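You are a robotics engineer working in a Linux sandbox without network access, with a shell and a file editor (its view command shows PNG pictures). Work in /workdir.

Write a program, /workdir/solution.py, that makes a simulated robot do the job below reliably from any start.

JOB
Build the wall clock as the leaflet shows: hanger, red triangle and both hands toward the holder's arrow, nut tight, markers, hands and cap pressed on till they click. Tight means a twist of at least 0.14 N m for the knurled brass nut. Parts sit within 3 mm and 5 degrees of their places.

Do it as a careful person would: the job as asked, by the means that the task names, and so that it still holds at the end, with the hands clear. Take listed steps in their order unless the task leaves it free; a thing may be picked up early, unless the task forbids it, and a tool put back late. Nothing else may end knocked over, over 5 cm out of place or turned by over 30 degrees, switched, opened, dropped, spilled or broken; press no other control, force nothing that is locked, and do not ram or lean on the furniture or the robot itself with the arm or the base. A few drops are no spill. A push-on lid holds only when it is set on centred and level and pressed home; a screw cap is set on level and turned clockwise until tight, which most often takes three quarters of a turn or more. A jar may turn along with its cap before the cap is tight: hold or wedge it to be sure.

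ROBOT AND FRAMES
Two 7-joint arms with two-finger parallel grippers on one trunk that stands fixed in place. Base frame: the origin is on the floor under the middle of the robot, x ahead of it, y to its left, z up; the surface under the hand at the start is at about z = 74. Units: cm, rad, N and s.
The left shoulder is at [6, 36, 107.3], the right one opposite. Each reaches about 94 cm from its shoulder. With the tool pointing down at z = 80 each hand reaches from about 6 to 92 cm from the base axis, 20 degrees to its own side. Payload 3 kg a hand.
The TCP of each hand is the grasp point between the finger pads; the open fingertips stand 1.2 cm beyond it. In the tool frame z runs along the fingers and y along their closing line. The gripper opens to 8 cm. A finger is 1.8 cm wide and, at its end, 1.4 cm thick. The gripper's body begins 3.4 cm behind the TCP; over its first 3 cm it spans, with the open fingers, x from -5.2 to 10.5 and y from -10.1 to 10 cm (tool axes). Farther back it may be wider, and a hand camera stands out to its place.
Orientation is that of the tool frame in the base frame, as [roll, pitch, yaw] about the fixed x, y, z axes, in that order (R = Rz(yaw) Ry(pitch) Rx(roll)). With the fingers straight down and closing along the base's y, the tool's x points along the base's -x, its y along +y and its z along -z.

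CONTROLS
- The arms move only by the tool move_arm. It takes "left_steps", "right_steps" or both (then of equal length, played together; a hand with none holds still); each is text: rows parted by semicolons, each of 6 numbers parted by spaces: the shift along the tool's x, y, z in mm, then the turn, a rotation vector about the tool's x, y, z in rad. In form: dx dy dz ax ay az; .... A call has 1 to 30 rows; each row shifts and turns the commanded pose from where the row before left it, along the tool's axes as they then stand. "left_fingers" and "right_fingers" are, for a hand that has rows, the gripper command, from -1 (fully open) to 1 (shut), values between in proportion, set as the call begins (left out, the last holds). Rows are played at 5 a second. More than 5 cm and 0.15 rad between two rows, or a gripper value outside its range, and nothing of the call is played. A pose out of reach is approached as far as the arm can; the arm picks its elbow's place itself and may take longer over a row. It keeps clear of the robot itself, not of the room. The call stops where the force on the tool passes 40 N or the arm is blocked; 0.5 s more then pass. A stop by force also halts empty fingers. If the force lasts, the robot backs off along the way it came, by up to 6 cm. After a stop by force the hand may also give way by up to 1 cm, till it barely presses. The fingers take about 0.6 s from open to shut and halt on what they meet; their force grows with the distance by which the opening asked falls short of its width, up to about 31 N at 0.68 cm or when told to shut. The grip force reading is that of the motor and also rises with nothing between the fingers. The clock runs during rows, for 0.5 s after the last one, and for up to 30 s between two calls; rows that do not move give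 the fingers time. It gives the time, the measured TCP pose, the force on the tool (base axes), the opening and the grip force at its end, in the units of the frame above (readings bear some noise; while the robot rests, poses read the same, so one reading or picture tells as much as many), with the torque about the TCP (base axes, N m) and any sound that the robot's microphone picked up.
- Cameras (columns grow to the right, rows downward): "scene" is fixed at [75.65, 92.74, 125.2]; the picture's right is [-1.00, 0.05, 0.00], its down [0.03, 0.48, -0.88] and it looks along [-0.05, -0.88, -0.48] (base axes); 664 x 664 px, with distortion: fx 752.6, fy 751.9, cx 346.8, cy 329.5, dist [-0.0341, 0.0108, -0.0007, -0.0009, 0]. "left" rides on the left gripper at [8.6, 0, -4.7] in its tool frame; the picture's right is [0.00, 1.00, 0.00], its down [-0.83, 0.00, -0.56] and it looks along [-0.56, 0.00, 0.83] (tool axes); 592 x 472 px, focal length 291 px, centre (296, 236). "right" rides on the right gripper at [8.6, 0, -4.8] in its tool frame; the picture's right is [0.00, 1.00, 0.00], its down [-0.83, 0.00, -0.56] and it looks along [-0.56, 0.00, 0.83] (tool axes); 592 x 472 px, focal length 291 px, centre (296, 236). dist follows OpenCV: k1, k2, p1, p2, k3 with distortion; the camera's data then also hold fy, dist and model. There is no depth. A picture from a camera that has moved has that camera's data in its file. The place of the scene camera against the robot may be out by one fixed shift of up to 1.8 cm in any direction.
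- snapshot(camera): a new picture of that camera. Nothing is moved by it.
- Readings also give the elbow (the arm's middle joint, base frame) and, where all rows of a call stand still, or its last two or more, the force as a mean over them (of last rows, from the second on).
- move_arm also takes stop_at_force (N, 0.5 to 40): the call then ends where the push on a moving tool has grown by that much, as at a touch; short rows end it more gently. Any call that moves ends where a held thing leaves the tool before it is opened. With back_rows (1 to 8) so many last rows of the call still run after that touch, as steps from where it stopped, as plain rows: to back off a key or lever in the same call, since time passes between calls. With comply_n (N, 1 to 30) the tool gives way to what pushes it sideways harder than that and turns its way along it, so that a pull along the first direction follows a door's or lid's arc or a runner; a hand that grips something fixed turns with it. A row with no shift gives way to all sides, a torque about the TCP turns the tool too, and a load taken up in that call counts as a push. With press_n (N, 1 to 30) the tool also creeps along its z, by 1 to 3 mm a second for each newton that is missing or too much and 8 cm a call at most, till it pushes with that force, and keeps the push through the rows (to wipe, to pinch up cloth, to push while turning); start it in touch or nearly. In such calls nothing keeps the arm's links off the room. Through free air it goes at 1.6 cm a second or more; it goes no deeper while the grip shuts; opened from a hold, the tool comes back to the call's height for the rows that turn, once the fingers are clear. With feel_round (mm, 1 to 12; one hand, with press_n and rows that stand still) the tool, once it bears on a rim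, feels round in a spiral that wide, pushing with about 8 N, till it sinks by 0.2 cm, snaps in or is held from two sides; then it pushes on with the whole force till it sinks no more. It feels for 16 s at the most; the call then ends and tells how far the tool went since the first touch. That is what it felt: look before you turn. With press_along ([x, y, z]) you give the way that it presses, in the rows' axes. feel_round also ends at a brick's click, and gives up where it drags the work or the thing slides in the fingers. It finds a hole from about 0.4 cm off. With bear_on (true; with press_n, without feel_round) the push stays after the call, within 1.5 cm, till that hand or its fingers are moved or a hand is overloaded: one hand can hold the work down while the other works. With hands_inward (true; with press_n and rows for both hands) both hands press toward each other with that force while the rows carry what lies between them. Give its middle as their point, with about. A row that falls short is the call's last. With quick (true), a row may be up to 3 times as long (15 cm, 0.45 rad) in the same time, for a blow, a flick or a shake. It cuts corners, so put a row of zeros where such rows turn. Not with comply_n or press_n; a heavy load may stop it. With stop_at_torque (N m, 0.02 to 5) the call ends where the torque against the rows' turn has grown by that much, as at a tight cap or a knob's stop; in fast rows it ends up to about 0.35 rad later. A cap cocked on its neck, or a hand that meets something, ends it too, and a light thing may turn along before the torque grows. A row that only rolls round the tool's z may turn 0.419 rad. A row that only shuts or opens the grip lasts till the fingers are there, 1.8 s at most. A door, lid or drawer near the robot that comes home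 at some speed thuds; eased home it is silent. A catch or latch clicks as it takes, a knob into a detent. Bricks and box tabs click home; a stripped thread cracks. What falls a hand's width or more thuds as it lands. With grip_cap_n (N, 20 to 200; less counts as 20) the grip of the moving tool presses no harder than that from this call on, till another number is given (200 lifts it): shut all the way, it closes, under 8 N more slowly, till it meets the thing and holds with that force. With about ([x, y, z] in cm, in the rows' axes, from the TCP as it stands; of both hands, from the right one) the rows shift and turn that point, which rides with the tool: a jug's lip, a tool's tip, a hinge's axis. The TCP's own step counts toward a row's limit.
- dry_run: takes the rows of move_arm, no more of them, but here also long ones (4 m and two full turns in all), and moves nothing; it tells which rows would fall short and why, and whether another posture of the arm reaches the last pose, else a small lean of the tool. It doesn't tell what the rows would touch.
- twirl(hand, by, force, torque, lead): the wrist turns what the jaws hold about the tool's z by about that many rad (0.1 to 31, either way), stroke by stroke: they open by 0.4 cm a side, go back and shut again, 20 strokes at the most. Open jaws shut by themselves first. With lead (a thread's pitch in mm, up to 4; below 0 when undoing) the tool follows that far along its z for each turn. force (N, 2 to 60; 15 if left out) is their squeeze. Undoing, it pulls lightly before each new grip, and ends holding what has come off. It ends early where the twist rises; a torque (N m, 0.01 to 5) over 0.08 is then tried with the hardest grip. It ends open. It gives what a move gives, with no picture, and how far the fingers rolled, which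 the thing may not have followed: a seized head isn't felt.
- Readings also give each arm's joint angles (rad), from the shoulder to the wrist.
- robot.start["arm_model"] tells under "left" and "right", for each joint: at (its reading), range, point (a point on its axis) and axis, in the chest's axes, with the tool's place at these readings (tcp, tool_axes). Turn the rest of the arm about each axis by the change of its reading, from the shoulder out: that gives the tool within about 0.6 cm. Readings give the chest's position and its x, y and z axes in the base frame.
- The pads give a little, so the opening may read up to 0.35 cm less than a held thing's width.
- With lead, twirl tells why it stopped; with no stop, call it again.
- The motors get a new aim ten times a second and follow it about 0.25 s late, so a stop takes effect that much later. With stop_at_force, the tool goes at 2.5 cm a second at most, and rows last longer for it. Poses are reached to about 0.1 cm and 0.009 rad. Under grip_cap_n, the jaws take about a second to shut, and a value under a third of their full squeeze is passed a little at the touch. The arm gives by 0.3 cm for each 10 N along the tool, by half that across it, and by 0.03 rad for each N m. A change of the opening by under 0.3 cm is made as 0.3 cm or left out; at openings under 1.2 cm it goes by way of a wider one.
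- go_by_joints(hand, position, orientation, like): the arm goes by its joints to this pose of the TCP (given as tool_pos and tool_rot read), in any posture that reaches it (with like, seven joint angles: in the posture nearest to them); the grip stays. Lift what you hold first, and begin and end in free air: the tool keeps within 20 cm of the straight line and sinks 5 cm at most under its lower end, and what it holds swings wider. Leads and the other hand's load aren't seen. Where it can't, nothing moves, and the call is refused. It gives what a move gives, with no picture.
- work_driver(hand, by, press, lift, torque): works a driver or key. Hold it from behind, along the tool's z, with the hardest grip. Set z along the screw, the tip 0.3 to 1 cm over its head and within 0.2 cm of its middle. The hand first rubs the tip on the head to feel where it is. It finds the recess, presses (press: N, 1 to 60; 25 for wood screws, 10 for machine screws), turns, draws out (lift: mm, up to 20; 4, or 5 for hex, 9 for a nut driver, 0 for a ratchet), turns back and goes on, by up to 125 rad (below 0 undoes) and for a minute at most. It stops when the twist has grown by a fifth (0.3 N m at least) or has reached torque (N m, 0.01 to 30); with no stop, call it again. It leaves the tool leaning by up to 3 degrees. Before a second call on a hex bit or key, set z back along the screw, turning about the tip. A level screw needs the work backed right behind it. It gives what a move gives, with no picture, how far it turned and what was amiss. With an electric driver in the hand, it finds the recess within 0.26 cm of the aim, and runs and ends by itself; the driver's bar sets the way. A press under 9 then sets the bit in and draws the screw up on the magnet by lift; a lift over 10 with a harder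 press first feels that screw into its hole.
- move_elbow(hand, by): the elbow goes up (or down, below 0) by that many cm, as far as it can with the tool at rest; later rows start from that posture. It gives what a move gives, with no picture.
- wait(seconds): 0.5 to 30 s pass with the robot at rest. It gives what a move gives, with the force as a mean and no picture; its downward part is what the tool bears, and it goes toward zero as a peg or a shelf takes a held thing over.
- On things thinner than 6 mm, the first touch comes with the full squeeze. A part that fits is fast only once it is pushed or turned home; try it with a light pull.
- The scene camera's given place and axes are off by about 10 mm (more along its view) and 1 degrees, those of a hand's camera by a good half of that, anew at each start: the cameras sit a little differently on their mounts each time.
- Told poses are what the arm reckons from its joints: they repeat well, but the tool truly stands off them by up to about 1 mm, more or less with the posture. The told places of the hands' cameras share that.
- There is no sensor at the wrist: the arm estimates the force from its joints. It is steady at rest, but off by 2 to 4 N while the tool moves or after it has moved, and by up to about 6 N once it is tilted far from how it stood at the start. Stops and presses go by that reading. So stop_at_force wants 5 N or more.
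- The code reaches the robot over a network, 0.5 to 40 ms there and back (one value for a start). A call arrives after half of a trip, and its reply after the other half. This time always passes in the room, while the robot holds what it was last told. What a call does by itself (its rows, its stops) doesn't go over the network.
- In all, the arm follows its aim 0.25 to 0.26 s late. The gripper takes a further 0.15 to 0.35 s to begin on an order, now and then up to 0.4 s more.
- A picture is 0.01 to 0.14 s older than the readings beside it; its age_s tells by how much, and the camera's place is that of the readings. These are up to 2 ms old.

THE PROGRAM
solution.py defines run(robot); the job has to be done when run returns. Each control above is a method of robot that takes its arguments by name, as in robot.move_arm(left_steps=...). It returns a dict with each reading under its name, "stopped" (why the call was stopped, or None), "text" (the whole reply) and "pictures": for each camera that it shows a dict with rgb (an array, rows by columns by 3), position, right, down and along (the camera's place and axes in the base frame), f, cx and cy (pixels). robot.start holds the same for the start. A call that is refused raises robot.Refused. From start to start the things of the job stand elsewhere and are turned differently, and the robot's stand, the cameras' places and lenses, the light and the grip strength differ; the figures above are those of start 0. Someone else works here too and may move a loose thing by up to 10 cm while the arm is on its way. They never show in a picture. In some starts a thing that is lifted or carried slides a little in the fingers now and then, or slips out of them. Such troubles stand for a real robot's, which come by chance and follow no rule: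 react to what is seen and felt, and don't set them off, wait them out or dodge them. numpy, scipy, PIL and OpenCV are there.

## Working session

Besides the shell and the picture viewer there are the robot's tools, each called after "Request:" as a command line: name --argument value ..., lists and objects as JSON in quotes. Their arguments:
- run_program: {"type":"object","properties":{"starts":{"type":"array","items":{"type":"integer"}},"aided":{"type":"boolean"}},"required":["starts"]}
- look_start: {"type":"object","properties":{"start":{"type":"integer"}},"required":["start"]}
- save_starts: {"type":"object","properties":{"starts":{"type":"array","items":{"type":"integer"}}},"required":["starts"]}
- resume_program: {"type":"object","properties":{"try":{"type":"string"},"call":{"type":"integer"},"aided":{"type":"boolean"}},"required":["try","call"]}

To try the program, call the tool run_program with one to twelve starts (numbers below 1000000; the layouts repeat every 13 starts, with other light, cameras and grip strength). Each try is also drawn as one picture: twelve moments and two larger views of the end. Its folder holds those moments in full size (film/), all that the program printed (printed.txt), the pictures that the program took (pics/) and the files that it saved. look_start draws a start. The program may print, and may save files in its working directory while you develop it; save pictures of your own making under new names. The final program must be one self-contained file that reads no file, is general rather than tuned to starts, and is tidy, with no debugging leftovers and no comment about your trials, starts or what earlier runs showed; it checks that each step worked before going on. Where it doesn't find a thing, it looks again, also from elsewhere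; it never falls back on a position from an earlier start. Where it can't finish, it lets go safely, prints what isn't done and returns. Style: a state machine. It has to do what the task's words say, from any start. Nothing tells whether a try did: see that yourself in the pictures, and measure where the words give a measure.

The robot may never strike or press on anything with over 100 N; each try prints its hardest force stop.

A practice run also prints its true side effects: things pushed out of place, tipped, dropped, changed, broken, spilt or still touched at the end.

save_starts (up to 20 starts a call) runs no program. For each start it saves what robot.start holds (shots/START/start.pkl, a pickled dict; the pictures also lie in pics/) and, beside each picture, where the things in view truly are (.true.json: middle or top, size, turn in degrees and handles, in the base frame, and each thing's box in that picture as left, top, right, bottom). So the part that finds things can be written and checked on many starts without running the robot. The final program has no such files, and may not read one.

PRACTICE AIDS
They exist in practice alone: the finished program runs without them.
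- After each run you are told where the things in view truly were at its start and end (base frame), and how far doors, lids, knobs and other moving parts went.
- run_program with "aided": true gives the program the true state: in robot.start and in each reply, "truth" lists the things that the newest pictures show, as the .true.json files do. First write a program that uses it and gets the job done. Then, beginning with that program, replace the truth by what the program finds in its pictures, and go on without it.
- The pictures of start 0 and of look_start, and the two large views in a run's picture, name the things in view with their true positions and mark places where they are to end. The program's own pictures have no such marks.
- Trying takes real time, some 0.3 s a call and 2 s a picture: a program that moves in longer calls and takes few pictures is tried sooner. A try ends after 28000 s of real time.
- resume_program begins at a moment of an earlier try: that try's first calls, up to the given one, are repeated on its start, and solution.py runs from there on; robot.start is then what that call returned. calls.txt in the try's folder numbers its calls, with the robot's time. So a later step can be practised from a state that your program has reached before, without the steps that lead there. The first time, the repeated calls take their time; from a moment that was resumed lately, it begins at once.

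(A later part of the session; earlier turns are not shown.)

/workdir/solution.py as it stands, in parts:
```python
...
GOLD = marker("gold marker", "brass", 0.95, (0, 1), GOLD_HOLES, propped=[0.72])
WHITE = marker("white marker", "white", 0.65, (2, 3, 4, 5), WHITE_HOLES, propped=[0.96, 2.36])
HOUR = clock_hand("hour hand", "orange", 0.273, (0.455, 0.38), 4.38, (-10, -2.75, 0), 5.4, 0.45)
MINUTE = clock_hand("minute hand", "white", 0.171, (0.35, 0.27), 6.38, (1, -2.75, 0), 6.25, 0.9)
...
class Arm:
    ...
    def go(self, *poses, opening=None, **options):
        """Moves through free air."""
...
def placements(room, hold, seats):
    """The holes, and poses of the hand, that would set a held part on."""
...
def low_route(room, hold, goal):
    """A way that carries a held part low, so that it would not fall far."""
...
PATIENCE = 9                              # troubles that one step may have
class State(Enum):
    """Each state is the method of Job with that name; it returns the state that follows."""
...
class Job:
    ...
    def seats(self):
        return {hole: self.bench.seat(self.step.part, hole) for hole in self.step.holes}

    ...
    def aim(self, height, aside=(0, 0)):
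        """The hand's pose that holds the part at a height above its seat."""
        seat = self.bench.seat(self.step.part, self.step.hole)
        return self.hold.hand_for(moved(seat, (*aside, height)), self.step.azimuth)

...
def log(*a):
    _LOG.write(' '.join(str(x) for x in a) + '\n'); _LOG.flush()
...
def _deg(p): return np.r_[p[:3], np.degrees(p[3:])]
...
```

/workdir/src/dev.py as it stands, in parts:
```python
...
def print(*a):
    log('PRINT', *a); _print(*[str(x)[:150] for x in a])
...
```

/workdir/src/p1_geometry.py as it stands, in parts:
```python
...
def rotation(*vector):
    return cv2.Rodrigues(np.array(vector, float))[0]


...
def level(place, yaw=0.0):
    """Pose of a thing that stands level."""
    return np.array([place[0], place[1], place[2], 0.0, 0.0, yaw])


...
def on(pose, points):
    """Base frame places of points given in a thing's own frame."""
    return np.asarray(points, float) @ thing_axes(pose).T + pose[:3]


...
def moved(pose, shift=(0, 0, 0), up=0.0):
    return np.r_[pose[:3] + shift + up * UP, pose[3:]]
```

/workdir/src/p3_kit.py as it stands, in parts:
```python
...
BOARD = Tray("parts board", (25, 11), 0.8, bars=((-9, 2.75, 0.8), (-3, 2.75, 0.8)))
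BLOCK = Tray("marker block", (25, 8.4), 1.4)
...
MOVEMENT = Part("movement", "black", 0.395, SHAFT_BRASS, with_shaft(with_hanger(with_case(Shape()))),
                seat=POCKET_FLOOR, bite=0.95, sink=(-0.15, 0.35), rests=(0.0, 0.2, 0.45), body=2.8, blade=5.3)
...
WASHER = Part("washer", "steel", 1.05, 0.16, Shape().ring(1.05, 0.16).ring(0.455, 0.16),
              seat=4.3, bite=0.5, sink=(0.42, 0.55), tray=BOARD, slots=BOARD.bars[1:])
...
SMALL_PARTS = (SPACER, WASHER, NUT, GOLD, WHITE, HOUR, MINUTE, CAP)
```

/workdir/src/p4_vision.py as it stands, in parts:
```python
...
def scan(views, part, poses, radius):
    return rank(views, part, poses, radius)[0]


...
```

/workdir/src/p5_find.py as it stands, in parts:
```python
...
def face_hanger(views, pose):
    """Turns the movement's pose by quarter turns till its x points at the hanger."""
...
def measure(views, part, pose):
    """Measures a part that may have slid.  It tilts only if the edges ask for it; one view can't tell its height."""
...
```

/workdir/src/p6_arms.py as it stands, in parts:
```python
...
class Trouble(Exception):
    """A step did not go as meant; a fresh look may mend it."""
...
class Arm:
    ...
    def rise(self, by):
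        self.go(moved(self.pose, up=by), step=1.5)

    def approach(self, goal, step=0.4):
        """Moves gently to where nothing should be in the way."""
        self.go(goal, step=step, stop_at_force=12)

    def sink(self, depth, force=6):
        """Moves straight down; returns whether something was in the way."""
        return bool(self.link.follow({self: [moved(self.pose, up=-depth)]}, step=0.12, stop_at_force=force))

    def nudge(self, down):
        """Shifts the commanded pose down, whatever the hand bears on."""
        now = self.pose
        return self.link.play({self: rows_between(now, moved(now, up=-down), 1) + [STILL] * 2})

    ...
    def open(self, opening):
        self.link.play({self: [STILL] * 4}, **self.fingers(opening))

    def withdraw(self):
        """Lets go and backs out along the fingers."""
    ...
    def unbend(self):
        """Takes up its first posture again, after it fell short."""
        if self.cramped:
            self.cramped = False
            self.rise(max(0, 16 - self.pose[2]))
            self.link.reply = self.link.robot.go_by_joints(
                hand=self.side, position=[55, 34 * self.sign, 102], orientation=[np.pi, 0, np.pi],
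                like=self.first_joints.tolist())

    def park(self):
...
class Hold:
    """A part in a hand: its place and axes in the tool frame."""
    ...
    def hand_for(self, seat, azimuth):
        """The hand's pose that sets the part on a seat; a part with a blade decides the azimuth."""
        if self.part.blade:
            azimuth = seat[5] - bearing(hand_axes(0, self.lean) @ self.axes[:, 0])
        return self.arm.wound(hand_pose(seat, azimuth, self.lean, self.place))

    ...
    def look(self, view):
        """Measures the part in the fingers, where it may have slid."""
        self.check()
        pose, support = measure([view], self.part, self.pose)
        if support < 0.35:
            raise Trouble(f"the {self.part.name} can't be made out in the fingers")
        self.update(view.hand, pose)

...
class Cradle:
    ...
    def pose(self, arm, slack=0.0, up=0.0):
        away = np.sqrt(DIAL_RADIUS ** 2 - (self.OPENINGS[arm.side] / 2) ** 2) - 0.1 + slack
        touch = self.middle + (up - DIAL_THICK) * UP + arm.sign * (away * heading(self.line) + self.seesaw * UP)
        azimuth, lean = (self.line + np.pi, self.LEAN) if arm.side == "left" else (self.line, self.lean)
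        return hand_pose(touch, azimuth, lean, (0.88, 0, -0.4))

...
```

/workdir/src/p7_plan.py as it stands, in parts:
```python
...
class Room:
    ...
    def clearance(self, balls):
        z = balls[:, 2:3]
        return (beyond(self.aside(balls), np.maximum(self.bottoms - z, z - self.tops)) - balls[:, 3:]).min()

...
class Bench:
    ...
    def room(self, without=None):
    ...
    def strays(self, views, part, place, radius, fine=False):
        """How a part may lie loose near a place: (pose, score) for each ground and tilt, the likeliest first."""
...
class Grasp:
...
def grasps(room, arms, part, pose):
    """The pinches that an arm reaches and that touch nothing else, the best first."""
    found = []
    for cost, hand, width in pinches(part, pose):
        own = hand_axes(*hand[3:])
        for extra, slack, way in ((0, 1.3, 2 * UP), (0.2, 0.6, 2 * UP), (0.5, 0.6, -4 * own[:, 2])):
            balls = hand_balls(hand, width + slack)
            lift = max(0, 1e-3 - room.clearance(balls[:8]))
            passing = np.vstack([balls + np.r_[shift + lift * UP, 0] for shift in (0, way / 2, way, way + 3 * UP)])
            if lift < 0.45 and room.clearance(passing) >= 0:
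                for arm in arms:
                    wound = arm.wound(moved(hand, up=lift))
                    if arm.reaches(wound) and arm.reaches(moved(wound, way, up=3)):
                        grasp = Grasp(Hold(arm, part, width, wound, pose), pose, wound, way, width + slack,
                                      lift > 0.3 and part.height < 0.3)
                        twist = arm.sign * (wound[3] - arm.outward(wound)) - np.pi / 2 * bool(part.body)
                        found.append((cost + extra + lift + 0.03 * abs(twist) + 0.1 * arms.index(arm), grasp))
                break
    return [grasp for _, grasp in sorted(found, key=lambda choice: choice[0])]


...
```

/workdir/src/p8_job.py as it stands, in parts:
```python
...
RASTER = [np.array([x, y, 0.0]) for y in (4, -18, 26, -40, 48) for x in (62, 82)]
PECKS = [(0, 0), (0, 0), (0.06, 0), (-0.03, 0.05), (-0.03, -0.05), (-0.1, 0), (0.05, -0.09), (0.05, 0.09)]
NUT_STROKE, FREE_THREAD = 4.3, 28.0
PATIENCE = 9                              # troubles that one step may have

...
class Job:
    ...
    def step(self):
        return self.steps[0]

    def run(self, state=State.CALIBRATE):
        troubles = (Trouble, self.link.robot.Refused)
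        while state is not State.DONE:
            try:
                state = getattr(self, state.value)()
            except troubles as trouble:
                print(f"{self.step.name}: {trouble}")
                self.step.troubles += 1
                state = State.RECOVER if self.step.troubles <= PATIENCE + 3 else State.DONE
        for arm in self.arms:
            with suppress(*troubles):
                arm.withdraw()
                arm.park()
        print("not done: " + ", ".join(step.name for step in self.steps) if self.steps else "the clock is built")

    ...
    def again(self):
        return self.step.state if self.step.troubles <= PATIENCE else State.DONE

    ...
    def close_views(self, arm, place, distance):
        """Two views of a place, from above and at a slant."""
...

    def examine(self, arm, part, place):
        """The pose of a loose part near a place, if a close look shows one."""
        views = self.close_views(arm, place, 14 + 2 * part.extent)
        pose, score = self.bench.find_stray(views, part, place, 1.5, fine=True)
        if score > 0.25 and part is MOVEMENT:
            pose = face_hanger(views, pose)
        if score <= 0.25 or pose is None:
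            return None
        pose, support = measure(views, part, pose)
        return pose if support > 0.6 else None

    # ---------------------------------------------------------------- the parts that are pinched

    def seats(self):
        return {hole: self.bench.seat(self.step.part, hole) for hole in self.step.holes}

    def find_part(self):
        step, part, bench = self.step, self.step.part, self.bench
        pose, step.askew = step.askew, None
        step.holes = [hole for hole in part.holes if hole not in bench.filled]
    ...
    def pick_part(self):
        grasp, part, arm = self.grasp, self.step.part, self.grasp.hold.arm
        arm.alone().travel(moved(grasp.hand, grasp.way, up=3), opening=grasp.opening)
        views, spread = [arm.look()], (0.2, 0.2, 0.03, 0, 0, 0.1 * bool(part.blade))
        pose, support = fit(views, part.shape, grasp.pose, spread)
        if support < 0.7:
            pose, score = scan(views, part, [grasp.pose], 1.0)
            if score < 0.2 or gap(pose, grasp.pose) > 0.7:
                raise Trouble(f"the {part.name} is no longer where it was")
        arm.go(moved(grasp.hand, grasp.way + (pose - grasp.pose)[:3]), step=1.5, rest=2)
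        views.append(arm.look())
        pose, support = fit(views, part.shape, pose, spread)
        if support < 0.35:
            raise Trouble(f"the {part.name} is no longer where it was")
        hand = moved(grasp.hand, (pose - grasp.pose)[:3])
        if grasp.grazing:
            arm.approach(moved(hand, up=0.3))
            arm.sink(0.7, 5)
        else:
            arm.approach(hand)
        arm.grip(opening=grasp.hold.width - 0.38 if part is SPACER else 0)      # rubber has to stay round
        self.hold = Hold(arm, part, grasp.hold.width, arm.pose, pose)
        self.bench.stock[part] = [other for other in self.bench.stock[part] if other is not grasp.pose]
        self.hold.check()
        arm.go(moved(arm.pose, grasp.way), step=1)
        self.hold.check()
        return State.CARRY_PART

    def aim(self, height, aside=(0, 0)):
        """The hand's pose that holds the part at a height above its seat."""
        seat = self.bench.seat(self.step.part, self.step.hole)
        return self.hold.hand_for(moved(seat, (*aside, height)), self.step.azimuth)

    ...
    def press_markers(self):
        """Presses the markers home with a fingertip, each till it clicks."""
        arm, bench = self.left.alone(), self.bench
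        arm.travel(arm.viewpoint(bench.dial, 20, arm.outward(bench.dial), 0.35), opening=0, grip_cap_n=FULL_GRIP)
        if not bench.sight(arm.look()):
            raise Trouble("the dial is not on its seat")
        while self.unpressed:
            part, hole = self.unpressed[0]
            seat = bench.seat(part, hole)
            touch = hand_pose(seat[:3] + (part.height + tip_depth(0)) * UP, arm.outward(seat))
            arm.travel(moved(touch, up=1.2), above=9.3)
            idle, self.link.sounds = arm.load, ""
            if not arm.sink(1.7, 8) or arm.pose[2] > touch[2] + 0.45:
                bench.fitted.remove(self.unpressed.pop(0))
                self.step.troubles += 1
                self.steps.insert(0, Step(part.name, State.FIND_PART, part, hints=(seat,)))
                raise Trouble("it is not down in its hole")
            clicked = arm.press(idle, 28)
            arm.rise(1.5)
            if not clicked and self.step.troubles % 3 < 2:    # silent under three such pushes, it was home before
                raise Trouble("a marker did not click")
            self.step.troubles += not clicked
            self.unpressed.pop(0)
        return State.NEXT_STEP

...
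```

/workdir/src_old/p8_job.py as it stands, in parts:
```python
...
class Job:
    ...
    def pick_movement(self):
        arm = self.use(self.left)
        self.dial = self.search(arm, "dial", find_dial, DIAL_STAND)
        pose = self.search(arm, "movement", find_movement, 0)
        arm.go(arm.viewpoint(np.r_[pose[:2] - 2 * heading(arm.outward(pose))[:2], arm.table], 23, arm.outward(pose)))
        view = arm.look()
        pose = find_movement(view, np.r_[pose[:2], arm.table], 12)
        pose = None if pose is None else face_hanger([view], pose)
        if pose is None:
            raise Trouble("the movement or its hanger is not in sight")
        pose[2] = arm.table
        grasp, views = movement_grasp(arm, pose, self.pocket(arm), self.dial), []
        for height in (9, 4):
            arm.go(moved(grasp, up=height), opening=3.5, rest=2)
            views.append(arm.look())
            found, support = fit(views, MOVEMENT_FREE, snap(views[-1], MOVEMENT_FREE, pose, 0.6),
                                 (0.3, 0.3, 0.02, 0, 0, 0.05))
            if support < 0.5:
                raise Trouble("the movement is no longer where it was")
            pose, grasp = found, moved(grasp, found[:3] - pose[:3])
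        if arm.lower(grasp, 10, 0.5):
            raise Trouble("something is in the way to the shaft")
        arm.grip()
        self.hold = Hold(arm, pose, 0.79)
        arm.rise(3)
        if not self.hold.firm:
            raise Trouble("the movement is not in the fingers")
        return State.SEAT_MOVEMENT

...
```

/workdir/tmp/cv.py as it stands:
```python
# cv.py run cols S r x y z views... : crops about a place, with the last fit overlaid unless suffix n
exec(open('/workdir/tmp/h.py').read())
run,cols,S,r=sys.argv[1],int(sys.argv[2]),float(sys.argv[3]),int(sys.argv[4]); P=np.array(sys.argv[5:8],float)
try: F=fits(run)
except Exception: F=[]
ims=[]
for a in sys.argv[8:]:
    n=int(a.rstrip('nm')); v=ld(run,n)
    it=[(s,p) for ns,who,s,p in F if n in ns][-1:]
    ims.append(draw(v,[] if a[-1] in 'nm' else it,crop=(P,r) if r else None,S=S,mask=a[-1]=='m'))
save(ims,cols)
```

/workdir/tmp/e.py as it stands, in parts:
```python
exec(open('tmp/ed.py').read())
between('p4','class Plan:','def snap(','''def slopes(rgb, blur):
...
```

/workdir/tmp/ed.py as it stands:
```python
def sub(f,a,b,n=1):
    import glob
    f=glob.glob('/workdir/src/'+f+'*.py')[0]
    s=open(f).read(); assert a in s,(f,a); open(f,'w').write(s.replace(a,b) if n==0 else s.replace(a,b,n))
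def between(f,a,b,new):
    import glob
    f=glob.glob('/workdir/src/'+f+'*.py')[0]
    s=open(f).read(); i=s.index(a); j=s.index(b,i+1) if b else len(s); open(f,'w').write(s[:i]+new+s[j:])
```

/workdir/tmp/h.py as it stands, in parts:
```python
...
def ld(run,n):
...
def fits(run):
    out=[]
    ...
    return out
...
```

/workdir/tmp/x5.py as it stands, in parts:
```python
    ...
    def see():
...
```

```bash
cd /workdir && cat > tmp/b6.py <<'E'
exec(open('tmp/h.py').read())
S={}
for r in ('33.14','33.15','33.16','33.18','33.19','31.21','30.17'):
    F=fits(r)
    for ns,who,sh,p in F:
        if who=='find_board' and abs(np.abs(sh.points).max()-12.5)<.1:
            tray=BOARD if abs(np.abs(sh.points[:,1]).max()-5.5)<.1 else BLOCK
            if ns[0]>45: continue
            v=ld(r,ns[0])
            ways=[{part:[scan([v],part,[level(pl,w[5])],0.4)[1] for pl in on(w,part.slots)] for part in SMALL_PARTS if part.tray is tray} for w in (p,p+[0,0,0,0,0,np.pi])]
            ways.sort(key=lambda w:-sum(sum(x) for x in w.values()))
            for part in ways[0]:
                S.setdefault((part.name,'stock'),[]).extend(ways[0][part])
                S.setdefault((part.name,'wrong'),[]).extend(ways[1][part])
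        if who in('find_on_seat','pick_part') and len(ns)==1:
            part=min(SMALL_PARTS+(MOVEMENT,),key=lambda q:(len(q.shape.points)!=len(sh.points))+abs(np.abs(q.shape.points).max()-np.abs(sh.points).max()))
            s=scan([ld(r,ns[0])],part,[p],0.1)[1]
            S.setdefault((part.name,who),[]).append(s)
            if s<0.3: print(r,ns,who,part.name,'%.2f'%s)
for k in sorted(S): print(k,len(S[k]),np.percentile(S[k],[0,10,50,100]).round(2))
E
time python tmp/b6.py
```

```text
33.14 [105] pick_part gold marker 0.24
33.14 [118] pick_part gold marker 0.00
33.14 [122] find_on_seat gold marker 0.00
33.14 [123] pick_part gold marker 0.00
33.14 [127] find_on_seat gold marker 0.00
33.14 [128] pick_part gold marker 0.00
33.14 [134] find_on_seat gold marker 0.00
33.14 [135] pick_part gold marker 0.00
33.14 [139] find_on_seat gold marker 0.00
33.14 [140] pick_part gold marker 0.01
33.14 [144] find_on_seat gold marker 0.00
33.14 [145] pick_part gold marker 0.00
33.14 [149] find_on_seat gold marker 0.00
33.14 [150] pick_part gold marker 0.02
33.14 [154] find_on_seat gold marker 0.00
33.14 [155] pick_part gold marker 0.00
33.14 [244] pick_part gold marker 0.00
33.14 [248] find_on_seat gold marker 0.00
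33.14 [252] find_on_seat hour hand 0.10
33.15 [83] pick_part nut 0.00
33.15 [130] pick_part gold marker 0.00
33.15 [134] find_on_seat gold marker 0.00
33.15 [135] pick_part gold marker 0.00
33.15 [139] find_on_seat gold marker 0.00
33.15 [140] pick_part gold marker 0.00
33.15 [144] find_on_seat gold marker 0.00
33.15 [145] pick_part gold marker 0.00
33.15 [149] find_on_seat gold marker 0.00
33.15 [150] pick_part gold marker 0.00
33.15 [154] find_on_seat gold marker 0.00
33.15 [155] pick_part gold marker 0.00
33.15 [162] find_on_seat gold marker 0.00
33.15 [163] pick_part gold marker 0.00
33.15 [169] pick_part gold marker 0.00
33.15 [174] pick_part gold marker 0.00
33.15 [178] find_on_seat gold marker 0.00
33.15 [179] pick_part gold marker 0.00
33.15 [184] find_on_seat gold marker 0.00
33.16 [109] pick_part gold marker 0.00
33.16 [113] find_on_seat gold marker 0.00
33.16 [114] pick_part gold marker 0.00
33.16 [118] find_on_seat gold marker 0.00
33.16 [119] pick_part gold marker 0.00
33.16 [123] find_on_seat gold marker 0.00
33.16 [124] pick_part gold marker 0.00
33.16 [128] find_on_seat gold marker 0.00
33.16 [129] pick_part gold marker 0.00
33.16 [133] find_on_seat gold marker 0.00
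33.16 [134] pick_part gold marker 0.00
33.16 [138] find_on_seat gold marker 0.00
33.16 [139] pick_part gold marker 0.00
33.16 [143] find_on_seat gold marker 0.00
33.16 [144] pick_part gold marker 0.00
33.16 [262] pick_part gold marker 0.00
33.16 [267] pick_part gold marker 0.00
33.18 [101] pick_part gold marker 0.00
33.18 [105] find_on_seat gold marker 0.00
33.18 [106] pick_part gold marker 0.00
33.18 [110] find_on_seat gold marker 0.00
33.18 [111] pick_part gold marker 0.00
33.18 [115] find_on_seat gold marker 0.00
33.18 [116] pick_part gold marker 0.00
33.18 [121] find_on_seat gold marker 0.00
33.18 [122] pick_part gold marker 0.00
33.18 [126] find_on_seat gold marker 0.00
33.18 [127] pick_part gold marker 0.00
33.18 [131] find_on_seat gold marker 0.00
33.18 [132] pick_part gold marker 0.01
33.18 [136] find_on_seat gold marker 0.00
33.18 [137] pick_part gold marker 0.00
33.18 [141] find_on_seat gold marker 0.00
33.19 [117] pick_part gold marker 0.00
33.19 [121] find_on_seat gold marker 0.00
33.19 [122] pick_part gold marker 0.00
33.19 [126] find_on_seat gold marker 0.00
33.19 [127] pick_part gold marker 0.00
33.19 [131] find_on_seat gold marker 0.00
33.19 [132] pick_part gold marker 0.00
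33.19 [137] find_on_seat gold marker 0.00
33.19 [138] pick_part gold marker 0.00
33.19 [142] find_on_seat gold marker 0.00
33.19 [143] pick_part gold marker 0.00
33.19 [147] find_on_seat gold marker 0.00
33.19 [148] pick_part gold marker 0.00
33.19 [152] find_on_seat gold marker 0.00
33.19 [153] pick_part gold marker 0.00
33.19 [159] pick_part gold marker 0.00
33.19 [163] find_on_seat gold marker 0.00
33.19 [226] pick_part gold marker 0.00
33.19 [231] pick_part gold marker 0.00
31.21 [112] find_on_seat gold marker 0.00
31.21 [117] find_on_seat gold marker 0.00
31.21 [122] find_on_seat gold marker 0.00
31.21 [127] find_on_seat gold marker 0.00
31.21 [132] find_on_seat gold marker 0.00
31.21 [137] find_on_seat gold marker 0.00
31.21 [142] find_on_seat gold marker 0.00
31.21 [147] find_on_seat gold marker 0.00
30.17 [37] find_on_seat red spacer 0.00
30.17 [150] find_on_seat gold marker 0.00
30.17 [155] find_on_seat gold marker 0.00
30.17 [160] find_on_seat gold marker 0.00
30.17 [165] find_on_seat gold marker 0.00
30.17 [170] find_on_seat gold marker 0.00
30.17 [175] find_on_seat gold marker 0.00
30.17 [180] find_on_seat gold marker 0.00
30.17 [185] find_on_seat gold marker 0.00
('cap', 'find_on_seat') 4 [0.64 0.64 0.67 0.81]
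('cap', 'pick_part') 2 [0.89 0.89 0.9  0.91]
('cap', 'stock') 8 [0.76 0.82 0.91 0.98]
('cap', 'wrong') 8 [0. 0. 0. 0.]
('gold marker', 'find_on_seat') 83 [0.   0.   0.   0.69]
('gold marker', 'pick_part') 69 [0.   0.   0.   0.74]
('gold marker', 'stock') 32 [0.55 0.57 0.66 0.91]
('gold marker', 'wrong') 32 [0. 0. 0. 0.]
('hour hand', 'find_on_seat') 6 [0.1  0.36 0.68 0.71]
('hour hand', 'pick_part') 4 [0.79 0.8  0.82 0.83]
('hour hand', 'stock') 8 [0.62 0.64 0.67 0.77]
('hour hand', 'wrong') 8 [0.   0.   0.   0.01]
('minute hand', 'find_on_seat') 4 [0.72 0.73 0.77 0.81]
('minute hand', 'pick_part') 3 [0.86 0.86 0.89 0.92]
('minute hand', 'stock') 8 [0.72 0.74 0.81 0.83]
('minute hand', 'wrong') 8 [0.   0.   0.   0.01]
('movement', 'pick_part') 5 [0.64 0.65 0.7  0.73]
('nut', 'find_on_seat') 7 [0.52 0.52 0.56 0.59]
('nut', 'pick_part') 6 [0.   0.29 0.64 0.72]
('nut', 'stock') 8 [0.64 0.66 0.72 0.76]
('nut', 'wrong') 8 [0. 0. 0. 0.]
('red spacer', 'find_on_seat') 7 [0.   0.36 0.61 0.7 ]
('red spacer', 'pick_part') 7 [0.73 0.76 0.8  0.88]
('red spacer', 'stock') 8 [0.   0.54 0.79 0.86]
('red spacer', 'wrong') 8 [0. 0. 0. 0.]
('washer', 'find_on_seat') 7 [0.53 0.54 0.61 0.64]
('washer', 'pick_part') 5 [0.57 0.58 0.61 0.76]
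('washer', 'stock') 8 [0.78 0.8  0.85 0.97]
('washer', 'wrong') 8 [0.   0.   0.01 0.05]
('white marker', 'stock') 64 [0.62 0.71 0.8  0.88]
('white marker', 'wrong') 64 [0.   0.   0.36 0.88]
real	0m6.419s
user	0m5.817s
sys	0m0.392s
```

```bash
cd /workdir && cat > tmp/e1.py <<'E'
exec(open('tmp/ed.py').read())
between('p8','    def examine(self, arm, part, place):','    # ---------------------------------------------------------------- the parts that are pinched','''    def examine(self, arm, part, place):
        """The pose of a loose part near a place, if a close look shows one."""
        views, best, merit = self.close_views(arm, place, 14 + 2 * part.extent), None, 0.0
        for pose, score in self.bench.strays(views, part, place, 1.5, fine=True)[:4]:
            pose = face_hanger(views, pose) if part is MOVEMENT else pose
            if pose is not None and score > 0.25:
                pose, support = measure(views, part, pose)
                score = scan(views, part, [pose], 0)[1]
                if support > 0.6 and score > 0.3 and support + score > merit:
                    best, merit = pose, support + score + 0.08
        return best

''')
sub('p8','PECKS = [(0, 0), (0, 0), (0.06, 0), (-0.03, 0.05), (-0.03, -0.05), (-0.1, 0), (0.05, -0.09), (0.05, 0.09)]',
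 '''# Offsets toward the hand's camera and across; a slide along its line of sight is hard to see.
PECKS = [(0, 0), (0, 0), (0.13, 0), (-0.13, 0), (0.26, 0), (-0.26, 0), (0, 0.1), (0, -0.1), (0.39, 0), (-0.39, 0)]''')
sub('p8','PATIENCE = 9 ','PATIENCE = 15')
sub('p8','''        return self.hold.hand_for(moved(seat, (*aside, height)), self.step.azimuth)''','''        hand = self.hold.hand_for(moved(seat, up=height), self.step.azimuth)
        return moved(hand, rotation(0, 0, hand[3]) @ (*aside, 0))''')
sub('p8','''            if not arm.sink(1.7, 8) or arm.pose[2] > touch[2] + 0.45:''','''            arm.sink(1.9, 8)
            if abs(arm.pose[2] - touch[2]) > 0.45:''')
sub('p6','(0.88, 0, -0.4))','(0.88, 0, -0.1))')
sub('p8','''        if grasp.grazing:
            arm.approach(moved(hand, up=0.3))
            arm.sink(0.7, 5)
        else:
            arm.approach(hand)
''','''        arm.approach(moved(hand, up=0.4 * grasp.grazing))
        if grasp.grazing and arm.sink(0.8 if part is WASHER else 0.4, 5) and part is not WASHER:
            arm.nudge(-0.1)
''')
sub('p8','''        if support < 0.35:
            raise Trouble(f"the {part.name} is no longer where it was")''','''        if support < 0.5:
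            raise Trouble(f"the {part.name} is no longer where it was")''')
sub('p7','''                        grasp = Grasp(Hold(arm, part, width, wound, pose), pose, wound, way, width + slack,
                                      lift > 0.3 and part.height < 0.3)''','''                        grasp = Grasp(Hold(arm, part, width, wound, pose), pose, wound, way, width + slack, grazing)''')
sub('p7','''            lift = max(0, 1e-3 - room.clearance(balls[:8]))
            passing =''','''            lift = max(0, 1e-3 - room.clearance(balls[:8]))
            grazing = bool(room.clearance(balls[:8] - [0, 0, 0.15, 0]) < 0)
            passing =''')
sub('p6','''        if self.cramped:
            self.cramped = False
            self.rise(max(0, 16 - self.pose[2]))
            self.link.reply''','''        if self.cramped:
            with suppress(Trouble):
                self.rise(max(0, 17 - self.pose[2]))
            if self.pose[2] < 12:
                raise Trouble(f"the {self.side} arm can't rise")
            self.cramped = False
            self.link.reply''')
sub('p8','''        for arm in self.arms:
            arm.withdraw()
            arm.unbend()
        return self.again()''','''        for arm in self.arms:
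            with suppress(Trouble):
                arm.withdraw()
            arm.unbend()
        return self.again()''')
E
python tmp/e1.py; grep -n "grazing" src/p*.py; grep -h "FIT pick_part" runs/033*/log.txt | awk '{for(i=1;i<=NF;i++) if($i ~ /^[01]\.[0-9][0-9]$/ && ($(i+1)=="T" || i==NF)) print $i}' | sort -n | head -30 | tr '\n' ' '
```

```text
src/p7_plan.py:167:    grazing: bool                         # the fingertips go down to the ground
src/p7_plan.py:203:            grazing = bool(room.clearance(balls[:8] - [0, 0, 0.15, 0]) < 0)
src/p7_plan.py:209:                        grasp = Grasp(Hold(arm, part, width, wound, pose), pose, wound, way, width + slack, grazing)
src/p8_job.py:268:        arm.approach(moved(hand, up=0.4 * grasp.grazing))
src/p8_job.py:269:        if grasp.grazing and arm.sink(0.8 if part is WASHER else 0.4, 5) and part is not WASHER:
0.24 0.26 0.31 0.40 0.43 0.45 0.46 0.47 0.48 0.53 0.57 0.64 0.66 0.66 0.66 0.67 0.67 0.67 0.68 0.70 0.71 0.72 0.73 0.73 0.73 0.74 0.74 0.74 0.75 0.75 
```

```bash
cd /workdir && cat mk.py; cat tmp/st.sh; cat tmp/lg.sh; ls tmp; cat > tmp/drop.py <<'E'
_DROPS = {'movement': 1, 'red spacer': 1, 'washer': 0, 'nut': 1, 'gold marker': 2, 'white marker': 3, 'hour hand': 1, 'minute hand': 1, 'cap': 1}
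def HOOK(job, name):
    step = job.step
    if name == 'carry_part' and not getattr(step, 'dropped', 0):
        step.dropped = 1
        done = job.__dict__.setdefault('drops', {})
        if done.get(step.name, 0) >= _DROPS[step.name]: return None
        done[step.name] = done.get(step.name, 0) + 1
        rng = np.random.default_rng(int(abs(job.link.reply['t'] * 100)))
        hold, room = job.hold, job.bench.room()
        for hole, hand in islice(placements(room, hold, job.seats()), 1):
            step.hole, step.azimuth = hole, hand[3]
            way = low_route(room, hold, job.aim(step.part.entry + 2))
            k = rng.integers(2, len(way))
            hold.arm.go(*way[:k], step=2.5, rest=0)
            log('PRINT INJECT', step.name, k, len(way), _deg(hold.pose))
            hold.arm.open(hold.width + 1.0)
            raise Trouble('injected drop')
    if name == 'recover' and step.troubles > PATIENCE and step.part in (GOLD, WHITE, HOUR, MINUTE):
        log('PRINT SKIPPED', step.name)
        for arm in job.arms: arm.withdraw()
        job.hold = None
        return State.DONE
E
python mk.py extra=tmp/drop.py && python -c "import ast;ast.parse(open('solution.py').read())"
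```

```text
import sys,glob,base64
# mk.py [final] [stop=..] [resume=runs/x/state0123.pkl]
A=dict(a.split('=') if '=' in a else (a,1) for a in sys.argv[1:])
s=''.join(open(f).read() for f in sorted(glob.glob('/workdir/src/p*.py')))
if 'final' not in A:
    r=base64.b64encode(open(A['resume'],'rb').read()) if 'resume' in A else None
    s+='\nSTOP=%r\nRESUME=%r\n'%(A.get('stop'),r)+open('/workdir/src/dev.py').read()
    if 'extra' in A: s+=open(A['extra']).read()
compile(s,'solution','exec'); open('/workdir/solution.py','w').write(s); print(len(s.split('\n')),'lines')
#!/bin/bash
# st.sh run  : states and prints of a run
for d in /workdir/runs/$1*; do echo "== $d $(grep STATE $d/log.txt | tail -1)"; grep -n "PRINT\|Error\|SHORT\|thud\|left the" $d/log.txt | cut -c1-${2:-170}; done
#!/bin/bash
# lg.sh dir from to : condensed log
sed -n "$2,$3p" /workdir/runs/$1/log.txt | grep -v "^      err\|LOOK\|SCAN find_stray \[[0-9]*\] \|FIT sight\|FIT find_board\|dry_run" | cut -c1-${4:-190}
a.png
a1.py
a2.py
a3.py
b.png
b1.py
b2.py
b3.py
b4.py
b5.py
b6.py
b7.py
b8.py
b9.py
base0.py
base1.py
cal0.pkl
cal0.py
cal1.pkl
cal1.py
col.py
cv.py
e.py
e1.py
ed.py
g1.py
g2.py
geo.py
h.py
last.sh
lg.sh
m0.png
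m1.png
mm.py
mont.py
slide.py
slide2.py
st.sh
sv.py
t1.py
t10.py
t11.py
t2.py
t3.py
t4.py
t5.py
t6.py
t7.py
t8.py
t9.py
top.py
tr.py
vis0.py
x1.py
x2.py
x3.py
x3a.py
x4.py
x5.py
2227 lines
```

Request:
run_program --starts '[13,20,22]' --aided true

```text
start 13: the program ran to its end; ended at 2845 s after 1539 calls; force stops 1, the hardest at 40 N; side effects: none; picture: runs/035_start13/film.png
truly, at the start (base frame, cm): clock movement middle [80.4, 40.3, 77.4], turned -22.0 degrees; red rubber spacer middle [83.4, -7.6, 75.8], turned -92.0 degrees; blue resin dial middle [63.3, 42.1, 80.5], turned -84.0 degrees; steel washer middle [83.3, -13.6, 75.7], turned -92.0 degrees; knurled brass nut middle [83.1, -19.6, 75.2], turned -92.0 degrees; large gold marker middle [64.7, -4.8, 75.6], turned -100.0 degrees; large gold marker middle [63.9, -9.0, 75.6], turned -100.0 degrees; large gold marker middle [69.0, -5.6, 75.6], turned -100.0 degrees; large gold marker middle [68.2, -9.8, 75.6], turned -100.0 degrees; small white marker middle [63.1, -13.1, 75.6], turned -100.0 degrees; small white marker middle [62.4, -17.2, 75.6], turned -100.0 degrees; small white marker middle [61.6, -21.4, 75.6], turned -100.0 degrees; small white marker middle [60.9, -25.5, 75.6], turned -100.0 degrees; small white marker middle [67.5, -13.9, 75.6], turned -100.0 degrees; small white marker middle [66.7, -18.0, 75.6], turned -100.0 degrees; small white marker middle [65.9, -22.2, 75.6], turned -100.0 degrees
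truly, at the end (base frame, cm): blue resin dial middle [73.1, 14.9, 77.8], turned -91.0 degrees; knurled brass nut middle [73.1, 14.9, 78.9], turned -86.0 degrees; large gold marker middle [73.0, 7.1, 78.5], turned -150.0 degrees; large gold marker middle [73.3, 22.7, 78.5], turned -70.0 degrees; large gold marker middle [80.9, 14.8, 78.5], turned -74.0 degrees; large gold marker middle [65.3, 15.0, 78.5], turned -77.0 degrees; small white marker middle [69.1, 8.2, 78.5], turned -62.0 degrees; small white marker middle [66.3, 11.1, 78.5], turned 168.0 degrees; small white marker middle [77.2, 21.6, 78.5], turned -68.0 degrees; small white marker middle [69.4, 21.7, 78.5], turned -61.0 degrees; small white marker middle [66.5, 18.9, 78.5], turned -134.0 degrees; small white marker middle [80.0, 18.7, 78.5], turned -73.0 degrees; small white marker middle [79.8, 10.9, 78.5], turned -79.0 degrees; small white marker middle [76.9, 8.1, 78.5], turned -72.0 degrees; short hour hand middle [74.9, 14.9, 79.8], turned -93.0 degrees; long minute hand middle [75.9, 15.3, 80.4], turned 97.0 degrees
movement: injected drop
red spacer: injected drop
nut: injected drop
aligning the dial: the left arm fell short
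gold marker: injected drop
gold marker: the gold marker is no longer where it was
gold marker: injected drop
white marker: injected drop
white marker: injected drop
white marker: the white marker is no longer where it was
white marker: the white marker is no longer where it was
white marker: injected drop
hour hand: injected drop
hour hand: the hour hand is not down on its seat
minute hand: injected drop
minute hand: the minute hand is not on its seat
minute hand: the minute hand has turned in the fingers
minute hand: the minute hand is not down on its seat
minute hand: the minute hand is not down on its seat
minute hand: the minute hand is not down on its seat
minute hand: the minute hand is not down on its seat
minute hand: the minute hand is not down on its seat
minute hand: the minute hand is not in the fingers
minute hand: the minute hand is not down on its seat
minute hand: the minute hand is not in the fingers
minute hand: the minute hand is not down on its seat
minute hand: the left arm was stopped: stopped in row 7 (left hand): the force on the tool changed by as much as was asked; the commanded pose now lie
minute hand: the right arm fell short
minute hand: the minute hand is nowhere in sight
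not done: minute hand, cap, last inspection

start 20: the program ran to its end; ended at 471 s after 269 calls; force stops 0; side effects: none; picture: runs/035_start20/film.png
truly, at the start (base frame, cm): clock movement middle [85.5, 40.0, 77.4], turned -2.0 degrees; red rubber spacer middle [85.2, -5.8, 75.8], turned -86.0 degrees; blue resin dial middle [68.3, 45.7, 80.5], turned -63.0 degrees; steel washer middle [85.5, -11.8, 75.7], turned -86.0 degrees; knurled brass nut middle [85.9, -17.8, 75.2], turned -86.0 degrees; large gold marker middle [66.3, -3.9, 75.6], turned -93.0 degrees; large gold marker middle [66.0, -8.1, 75.6], turned -93.0 degrees; large gold marker middle [70.7, -4.2, 75.6], turned -93.0 degrees; large gold marker middle [70.4, -8.4, 75.6], turned -93.0 degrees; small white marker middle [65.8, -12.3, 75.6], turned -93.0 degrees; small white marker middle [65.6, -16.5, 75.6], turned -93.0 degrees; small white marker middle [65.3, -20.7, 75.6], turned -93.0 degrees; small white marker middle [65.1, -24.9, 75.6], turned -93.0 degrees; small white marker middle [70.2, -12.6, 75.6], turned -93.0 degrees; small white marker middle [70.0, -16.7, 75.6], turned -93.0 degrees; small white marker middle [69.7, -20.9, 75.6], turned -93.0 degrees
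truly, at the end (base frame, cm): clock movement middle [74.3, 15.1, 78.3], turned -90.0 degrees; red rubber spacer middle [73.0, 15.0, 77.1], turned -19.0 degrees; blue resin dial middle [62.7, 14.4, 76.8], turned -59.0 degrees; steel washer middle [85.5, -11.8, 75.7], turned -86.0 degrees; knurled brass nut middle [85.9, -17.8, 75.2], turned -86.0 degrees; large gold marker middle [66.3, -3.9, 75.6], turned -93.0 degrees; large gold marker middle [66.0, -8.1, 75.6], turned -93.0 degrees; large gold marker middle [70.7, -4.2, 75.6], turned -93.0 degrees; large gold marker middle [70.4, -8.4, 75.6], turned -93.0 degrees; small white marker middle [65.8, -12.3, 75.6], turned -93.0 degrees; small white marker middle [65.6, -16.5, 75.6], turned -93.0 degrees; small white marker middle [65.3, -20.7, 75.6], turned -93.0 degrees; small white marker middle [65.1, -24.9, 75.6], turned -93.0 degrees; small white marker middle [70.2, -12.6, 75.6], turned -93.0 degrees; small white marker middle [70.0, -16.7, 75.6], turned -93.0 degrees; short hour hand middle [79.7, -7.0, 75.2], turned -176.0 degrees
movement: injected drop
red spacer: injected drop
red spacer: the left arm fell short
dial: the dial does not lie level where it should
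dial: the dial does not lie level where it should
dial: the dial does not lie level where it should
dial: the dial is not in sight on its stand
dial: the dial is not in sight on its stand
dial: the dial is not in sight on its stand
dial: the dial is not in sight on its stand
dial: the dial is not in sight on its stand
dial: the dial is not in sight on its stand
dial: the dial is not in sight on its stand
dial: the dial is not in sight on its stand
dial: the dial is not in sight on its stand
dial: the dial is not in sight on its stand
dial: the dial is not in sight on its stand
dial: the dial is not in sight on its stand
dial: the dial is not in sight on its stand
not done: dial, washer, nut, running the nut down, aligning the dial, tightening the nut, gold marker, gold marker, gold marker, gold marker, pressing

start 22: the program ran to its end; ended at 1036 s after 508 calls; force stops 0; side effects: none; picture: runs/035_start22/film.png
truly, at the start (base frame, cm): clock movement middle [83.4, 43.1, 77.4], turned 16.0 degrees; red rubber spacer middle [81.8, -10.3, 75.8], turned -99.0 degrees; blue resin dial middle [59.2, 44.7, 80.5], turned -100.0 degrees; steel washer middle [80.8, -16.2, 75.7], turned -99.0 degrees; knurled brass nut middle [79.8, -22.2, 75.2], turned -99.0 degrees; large gold marker middle [57.7, -3.9, 75.6], turned -89.0 degrees; large gold marker middle [57.8, -8.1, 75.6], turned -89.0 degrees; large gold marker middle [62.1, -3.8, 75.6], turned -89.0 degrees; large gold marker middle [62.2, -8.0, 75.6], turned -89.0 degrees; small white marker middle [57.9, -12.3, 75.6], turned -89.0 degrees; small white marker middle [58.0, -16.5, 75.6], turned -89.0 degrees; small white marker middle [58.1, -20.7, 75.6], turned -89.0 degrees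; small white marker middle [58.2, -24.9, 75.6], turned -89.0 degrees; small white marker middle [62.3, -12.2, 75.6], turned -89.0 degrees; small white marker middle [62.4, -16.4, 75.6], turned -89.0 degrees; small white marker middle [62.5, -20.6, 75.6], turned -89.0 degrees
truly, at the end (base frame, cm): clock movement middle [74.3, 15.0, 78.3], turned -90.0 degrees; blue resin dial middle [73.1, 15.0, 77.8], turned -92.0 degrees; steel washer middle [73.1, 15.0, 78.4], turned -61.0 degrees; knurled brass nut middle [75.4, 3.1, 74.4], turned -81.0 degrees; large gold marker middle [57.7, -3.9, 75.6], turned -89.0 degrees; large gold marker middle [57.8, -8.1, 75.6], turned -89.0 degrees; large gold marker middle [62.1, -3.8, 75.6], turned -89.0 degrees; large gold marker middle [62.2, -8.0, 75.6], turned -89.0 degrees; small white marker middle [57.9, -12.3, 75.6], turned -89.0 degrees; small white marker middle [58.0, -16.5, 75.6], turned -89.0 degrees; small white marker middle [58.1, -20.7, 75.6], turned -89.0 degrees; small white marker middle [58.2, -24.9, 75.6], turned -89.0 degrees; small white marker middle [62.3, -12.2, 75.6], turned -89.0 degrees; small white marker middle [62.4, -16.4, 75.6], turned -89.0 degrees; small white marker middle [62.5, -20.6, 75.6], turned -89.0 degrees; small white marker middle [62.6, -24.8, 75.6], turned -89.0 degrees
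movement: injected drop
red spacer: injected drop
nut: injected drop
nut: the left arm fell short
nut: the nut is nowhere in sight
nut: the nut is nowhere in sight
nut: the left arm fell short
nut: the left arm fell short
nut: the right arm fell short
nut: the nut is nowhere in sight
not done: nut, running the nut down, aligning the dial, tightening the nut, gold marker, gold marker, gold marker, gold marker, pressing the gold mark
```

```bash
cd /workdir && tmp/st.sh 035_start20 | head -12; grep -n "STATE" runs/035_start20/log.txt | sed -n 1,30p; awk '/STATE lift_dial/{c++} c==1' runs/035_start20/log.txt | head -90 | grep -v "err\|LOOK" | cut -c1-200
```

```text
== /workdir/runs/035_start20 STATE recover dial call 268 t 467.7
96:PRINT INJECT movement 8 17 [79.68 27.78  4.28 -0.07  0.44 46.47]
98:PRINT movement: injected drop
184:PRINT INJECT red spacer 8 16 [ 79.01   4.45   4.13  -0.01   0.13 -77.23]
186:PRINT red spacer: injected drop
200:   #117 l 13 [78.08  1.18 11.93] F [-1.2 -0.2 -0.3] tz 0.03 op 7.97 0.0 left=-1.0 SHORT left hand out of reach, approached as far as the arm can: row 6 (row 6: joint 
201:PRINT red spacer: the left arm fell short
314:PRINT dial: the dial does not lie level where it should
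321:PRINT dial: the dial does not lie level where it should
328:PRINT dial: the dial does not lie level where it should
353:PRINT dial: the dial is not in sight on its stand
365:PRINT dial: the dial is not in sight on its stand
1:STATE calibrate finding the holder call 0 t 0.0
52:STATE survey finding the parts call 46 t 69.4
57:STATE find_part movement call 48 t 75.5
83:STATE pick_part movement call 58 t 94.6
94:STATE carry_part movement call 65 t 110.9
99:STATE recover movement call 67 t 114.8
101:STATE find_part movement call 68 t 116.8
127:STATE pick_part movement call 77 t 129.3
138:STATE carry_part movement call 84 t 144.9
155:STATE fit_part movement call 90 t 151.5
160:STATE check_movement movement call 93 t 157.1
167:STATE find_part red spacer call 97 t 163.9
171:STATE pick_part red spacer call 99 t 168.8
182:STATE carry_part red spacer call 106 t 180.9
187:STATE recover red spacer call 108 t 184.8
189:STATE find_part red spacer call 109 t 186.8
202:STATE recover red spacer call 117 t 202.9
206:STATE find_part red spacer call 120 t 211.2
225:STATE pick_part red spacer call 133 t 240.4
239:STATE carry_part red spacer call 142 t 259.6
255:STATE fit_part red spacer call 149 t 273.9
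261:STATE check_part red spacer call 153 t 286.3
267:STATE lift_dial dial call 154 t 286.3
299:STATE seat_dial dial call 173 t 332.6
315:STATE recover dial call 179 t 342.6
316:STATE seat_dial dial call 179 t 342.6
322:STATE recover dial call 181 t 343.9
323:STATE seat_dial dial call 181 t 343.9
329:STATE recover dial call 183 t 345.2
330:STATE put_back_dial dial call 183 t 345.2
STATE lift_dial dial call 154 t 286.3
   #155 r 24 [ 50.03 -50.    27.8 ] F [-1.   1.4  0.3] tz -0.02 op 3.7 0.1
   #156 l 11 [59.43 34.   35.3 ] F [-0.2 -0.2  0.4] tz -0.12 op 7.97 0.1 left=-1.0
   FIT find_dial [53] [68.29 45.64  7.01 -0.16 -0.02 27.22] d [ 0.04 -0.01  0.01 -0.16 -0.02 -1.28] 0.93 T dial [68.3, 45.7, 80.5] -63.0 0
   #158 l 14 [65.33 41.19 22.25] F [ 0.4 -0.5  0.4] tz -0.14 op 7.97 0.0
   FIT sight_dial [54] [68.25 45.66  7.07 -0.08  0.05 27.15] d [-0.04  0.02  0.06  0.08  0.06 -0.07] 0.95 T dial [68.3, 45.7, 80.5] -63.0 0
   #160 l 10 [50.05 50.09 28.03] F [1.1 0.2 0.5] tz -0.1 op 7.97 0.0
   #161 r 26 [59.85 34.16  9.88] F [-2.8  1.3  4.1] tz -0.3 op 1.3 0.0 right=0.68
   FIT sight_dial [55] [68.3  45.59  7.07 -0.07 -0.03 27.11] d [ 0.    0.02 -0.    0.02 -0.08 -0.04] 0.94 T dial [68.3, 45.7, 80.5] -63.0 0
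   #163 r 11 [59.93 34.21  5.25] F [-1.6  0.8  4.2] tz -0.22 op 1.3 0.0 stop_at_force=12
   #164 l 25 [75.17 54.82 11.06] F [ 0.8 -0.3  0.4] tz 0.02 op 3.98 0.0 left=0.0
   #165 l 9 [75.25 54.77  7.18] F [ 0.1 -0.5  0.4] tz -0.07 op 3.98 0.1 stop_at_force=12
   #166 l 23 [72.06 50.56  7.16] F [1.3 1.2 0. ] tz 0.03 op 3.98 0.2
   #167 l 3 [72.82 51.63  7.06] F [ 0.8 -0.1  1.1] tz -0.15 op 3.98 0.1
   #168 l 9 [72.14 51.14 10.55] F [-0.2  0.   1.1] tz 0.04 op 7.97 0.1 left=-1.0
   MOVED blue resin dial [65.9, 42.6, 80.5] -63.0 1
   FIT sight_dial [56] [65.89 42.54  7.02  1.06 -0.92 27.1 ] d [-0.02  0.   -0.05  1.15 -0.97 -0.05] 0.98 T dial [65.9, 42.6, 80.5] -63.0 1
   #170 l 11 [72.11 51.12  5.51] F [-0.3 -0.1  1.2] tz -0.08 op 7.97 0.1 stop_at_force=12
   FIT sight_dial [57] [65.87 42.57  7.07  0.86 -0.83 27.07] d [ 0.03 -0.05 -0.01  0.94 -0.88 -0.08] 1.00 T dial [65.9, 42.6, 80.5] -63.0 1
   FIT sight_dial [58] [65.91 42.55  7.06  1.12 -0.95 27.13] d [ 0.    0.   -0.01  1.21 -1.   -0.02] 0.98 T dial [65.9, 42.6, 80.5] -63.0 1
   #173 l 6 [71.33 50.    5.28] F [0.5 0.5 1.1] tz -0.2 op 7.97 0.1
   #173 r 6 [60.09 34.45  4.98] F [-2.5  1.1  3.6] tz -0.24 op 1.3 0.2
STATE seat_dial dial call 173 t 332.6
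   #174 l 9 [71.28 49.96  8.44] F [ 0.2  0.7 -1.2] tz 0.04 op 7.97 0.1
   #174 r 9 [60.08 34.53  8.16] F [-1.7  0.9  1. ] tz -0.13 op 1.3 0.1
   MOVED blue resin dial [66.1, 42.9, 83.5] -63.0 2
   FIT sight_dial [59] [66.03 42.86 10.07  1.85 -1.73 26.95] d [ 0.12 -0.19  0.07  1.85 -1.73 -0.16] 0.99 T dial [66.1, 42.9, 83.5] -63.0 2
   FIT sight_dial [60] [66.07 42.84 10.09  1.95 -1.64 26.96] d [-0.07 -0.06  0.09  1.95 -1.64 -0.14] 0.98 T dial [66.1, 42.9, 83.5] -63.0 2
   #177 l 30 [77.54 23.14  8.68] F [ 0.5  0.4 -0.1] tz -0.02 op 7.97 0.0
   #177 r 30 [68.48  6.04  8.34] F [-1.5  0.9  2.3] tz -0.15 op 1.3 0.1
   #178 l 1 [77.54 23.18  8.68] F [0.9 1.1 0.2] tz -0.02 op 7.97 0.1
   #178 r 1 [68.48  6.05  8.35] F [-1.3  0.7  2.1] tz -0.12 op 1.3 0.0
   MOVED blue resin dial [62.7, 14.4, 76.8] -59.0 14
   FIT sight_dial [61] [71.82 14.8  10.43 -4.98 -4.13 41.55] d [-0.14 -0.11  0.43 -4.98 -4.13  6.3 ] 0.18 T spacer [73.0, 15.0, 77.1] -19.0 0
PRINT dial: the dial does not lie level where it should
STATE recover dial call 179 t 342.6
STATE seat_dial dial call 179 t 342.6
   #180 l 3 [77.43 23.2   8.46] F [-0.1  0.8  1. ] tz -0.04 op 7.97 0.1
   #180 r 3 [68.4   6.1   8.43] F [-0.3  0.7  1.2] tz -0.03 op 1.3 0.1
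   FIT sight_dial [62] [71.59 14.34  9.58  1.82 -6.26 38.87] d [-0.65 -0.25 -0.42  1.82 -6.26  3.62] 0.17 
PRINT dial: the dial does not lie level where it should
STATE recover dial call 181 t 343.9
STATE seat_dial dial call 181 t 343.9
   #182 l 3 [77.4  23.12  8.46] F [ 0.6  0.7 -0.1] tz -0.04 op 7.97 0.0
   #182 r 3 [68.42  6.07  8.31] F [-0.5  0.4  1.8] tz -0.07 op 1.3 0.2
   FIT sight_dial [63] [72.99 15.98 10.23 -5.83 -8.74 28.3 ] d [-0.46 -0.08  0.23 -5.83 -8.74 -6.95] 0.15 T spacer [73.0, 15.0, 77.1] -19.0 0
PRINT dial: the dial does not lie level where it should
STATE recover dial call 183 t 345.2
STATE put_back_dial dial call 183 t 345.2
   #184 l 3 [77.43 23.17  8.47] F [0.5 0.4 0.7] tz -0.02 op 7.97 0.1
   #184 r 3 [68.44  6.03  8.34] F [-0.8  1.2  1.9] tz -0.2 op 1.3 0.0
   #185 l 30 [71.41 50.03  8.57] F [0.  0.6 0.6] tz 0.01 op 7.97 0.2
   #185 r 30 [60.   34.46  8.28] F [-1.9 -0.8  1.6] tz -0.25 op 1.3 0.0
   #186 l 1 [71.44 50.02  8.59] F [0.3 0.7 0.5] tz 0.0 op 7.97 0.1
   #186 r 1 [59.99 34.46  8.25] F [-1.7 -0.6  1.5] tz -0.27 op 1.3 0.1
   #187 l 18 [72.05 50.97  5.6 ] F [ 0.5 -1.1  0.7] tz -0.02 op 7.97 0.0 stop_at_force=14
   #187 r 18 [59.45 33.51  5.28] F [-1.   2.   3.5] tz -0.31 op 1.3 0.0 stop_at_force=14
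   #188 l 7 [72.02 50.93 14.49] F [-0.5  0.3 -0.1] tz -0.06 op 7.97 0.0
   #188 r 7 [59.39 33.51 14.31] F [-1.4  0.9  2.6] tz -0.24 op 1.3 0.1
```

```bash
cd /workdir && python tmp/cv.py 35.20 3 1 0 0 0 0 57n 58n 59n 60n 61n 2>&1 | tail -3; grep -h "FIT sight_dial" runs/027_start20/log.txt | cut -c1-170 | head -20; grep -A12 "STATE seat_dial" runs/027_start20/log.txt | grep "#" | cut -c1-150 | head
```

```text
(no output)
```

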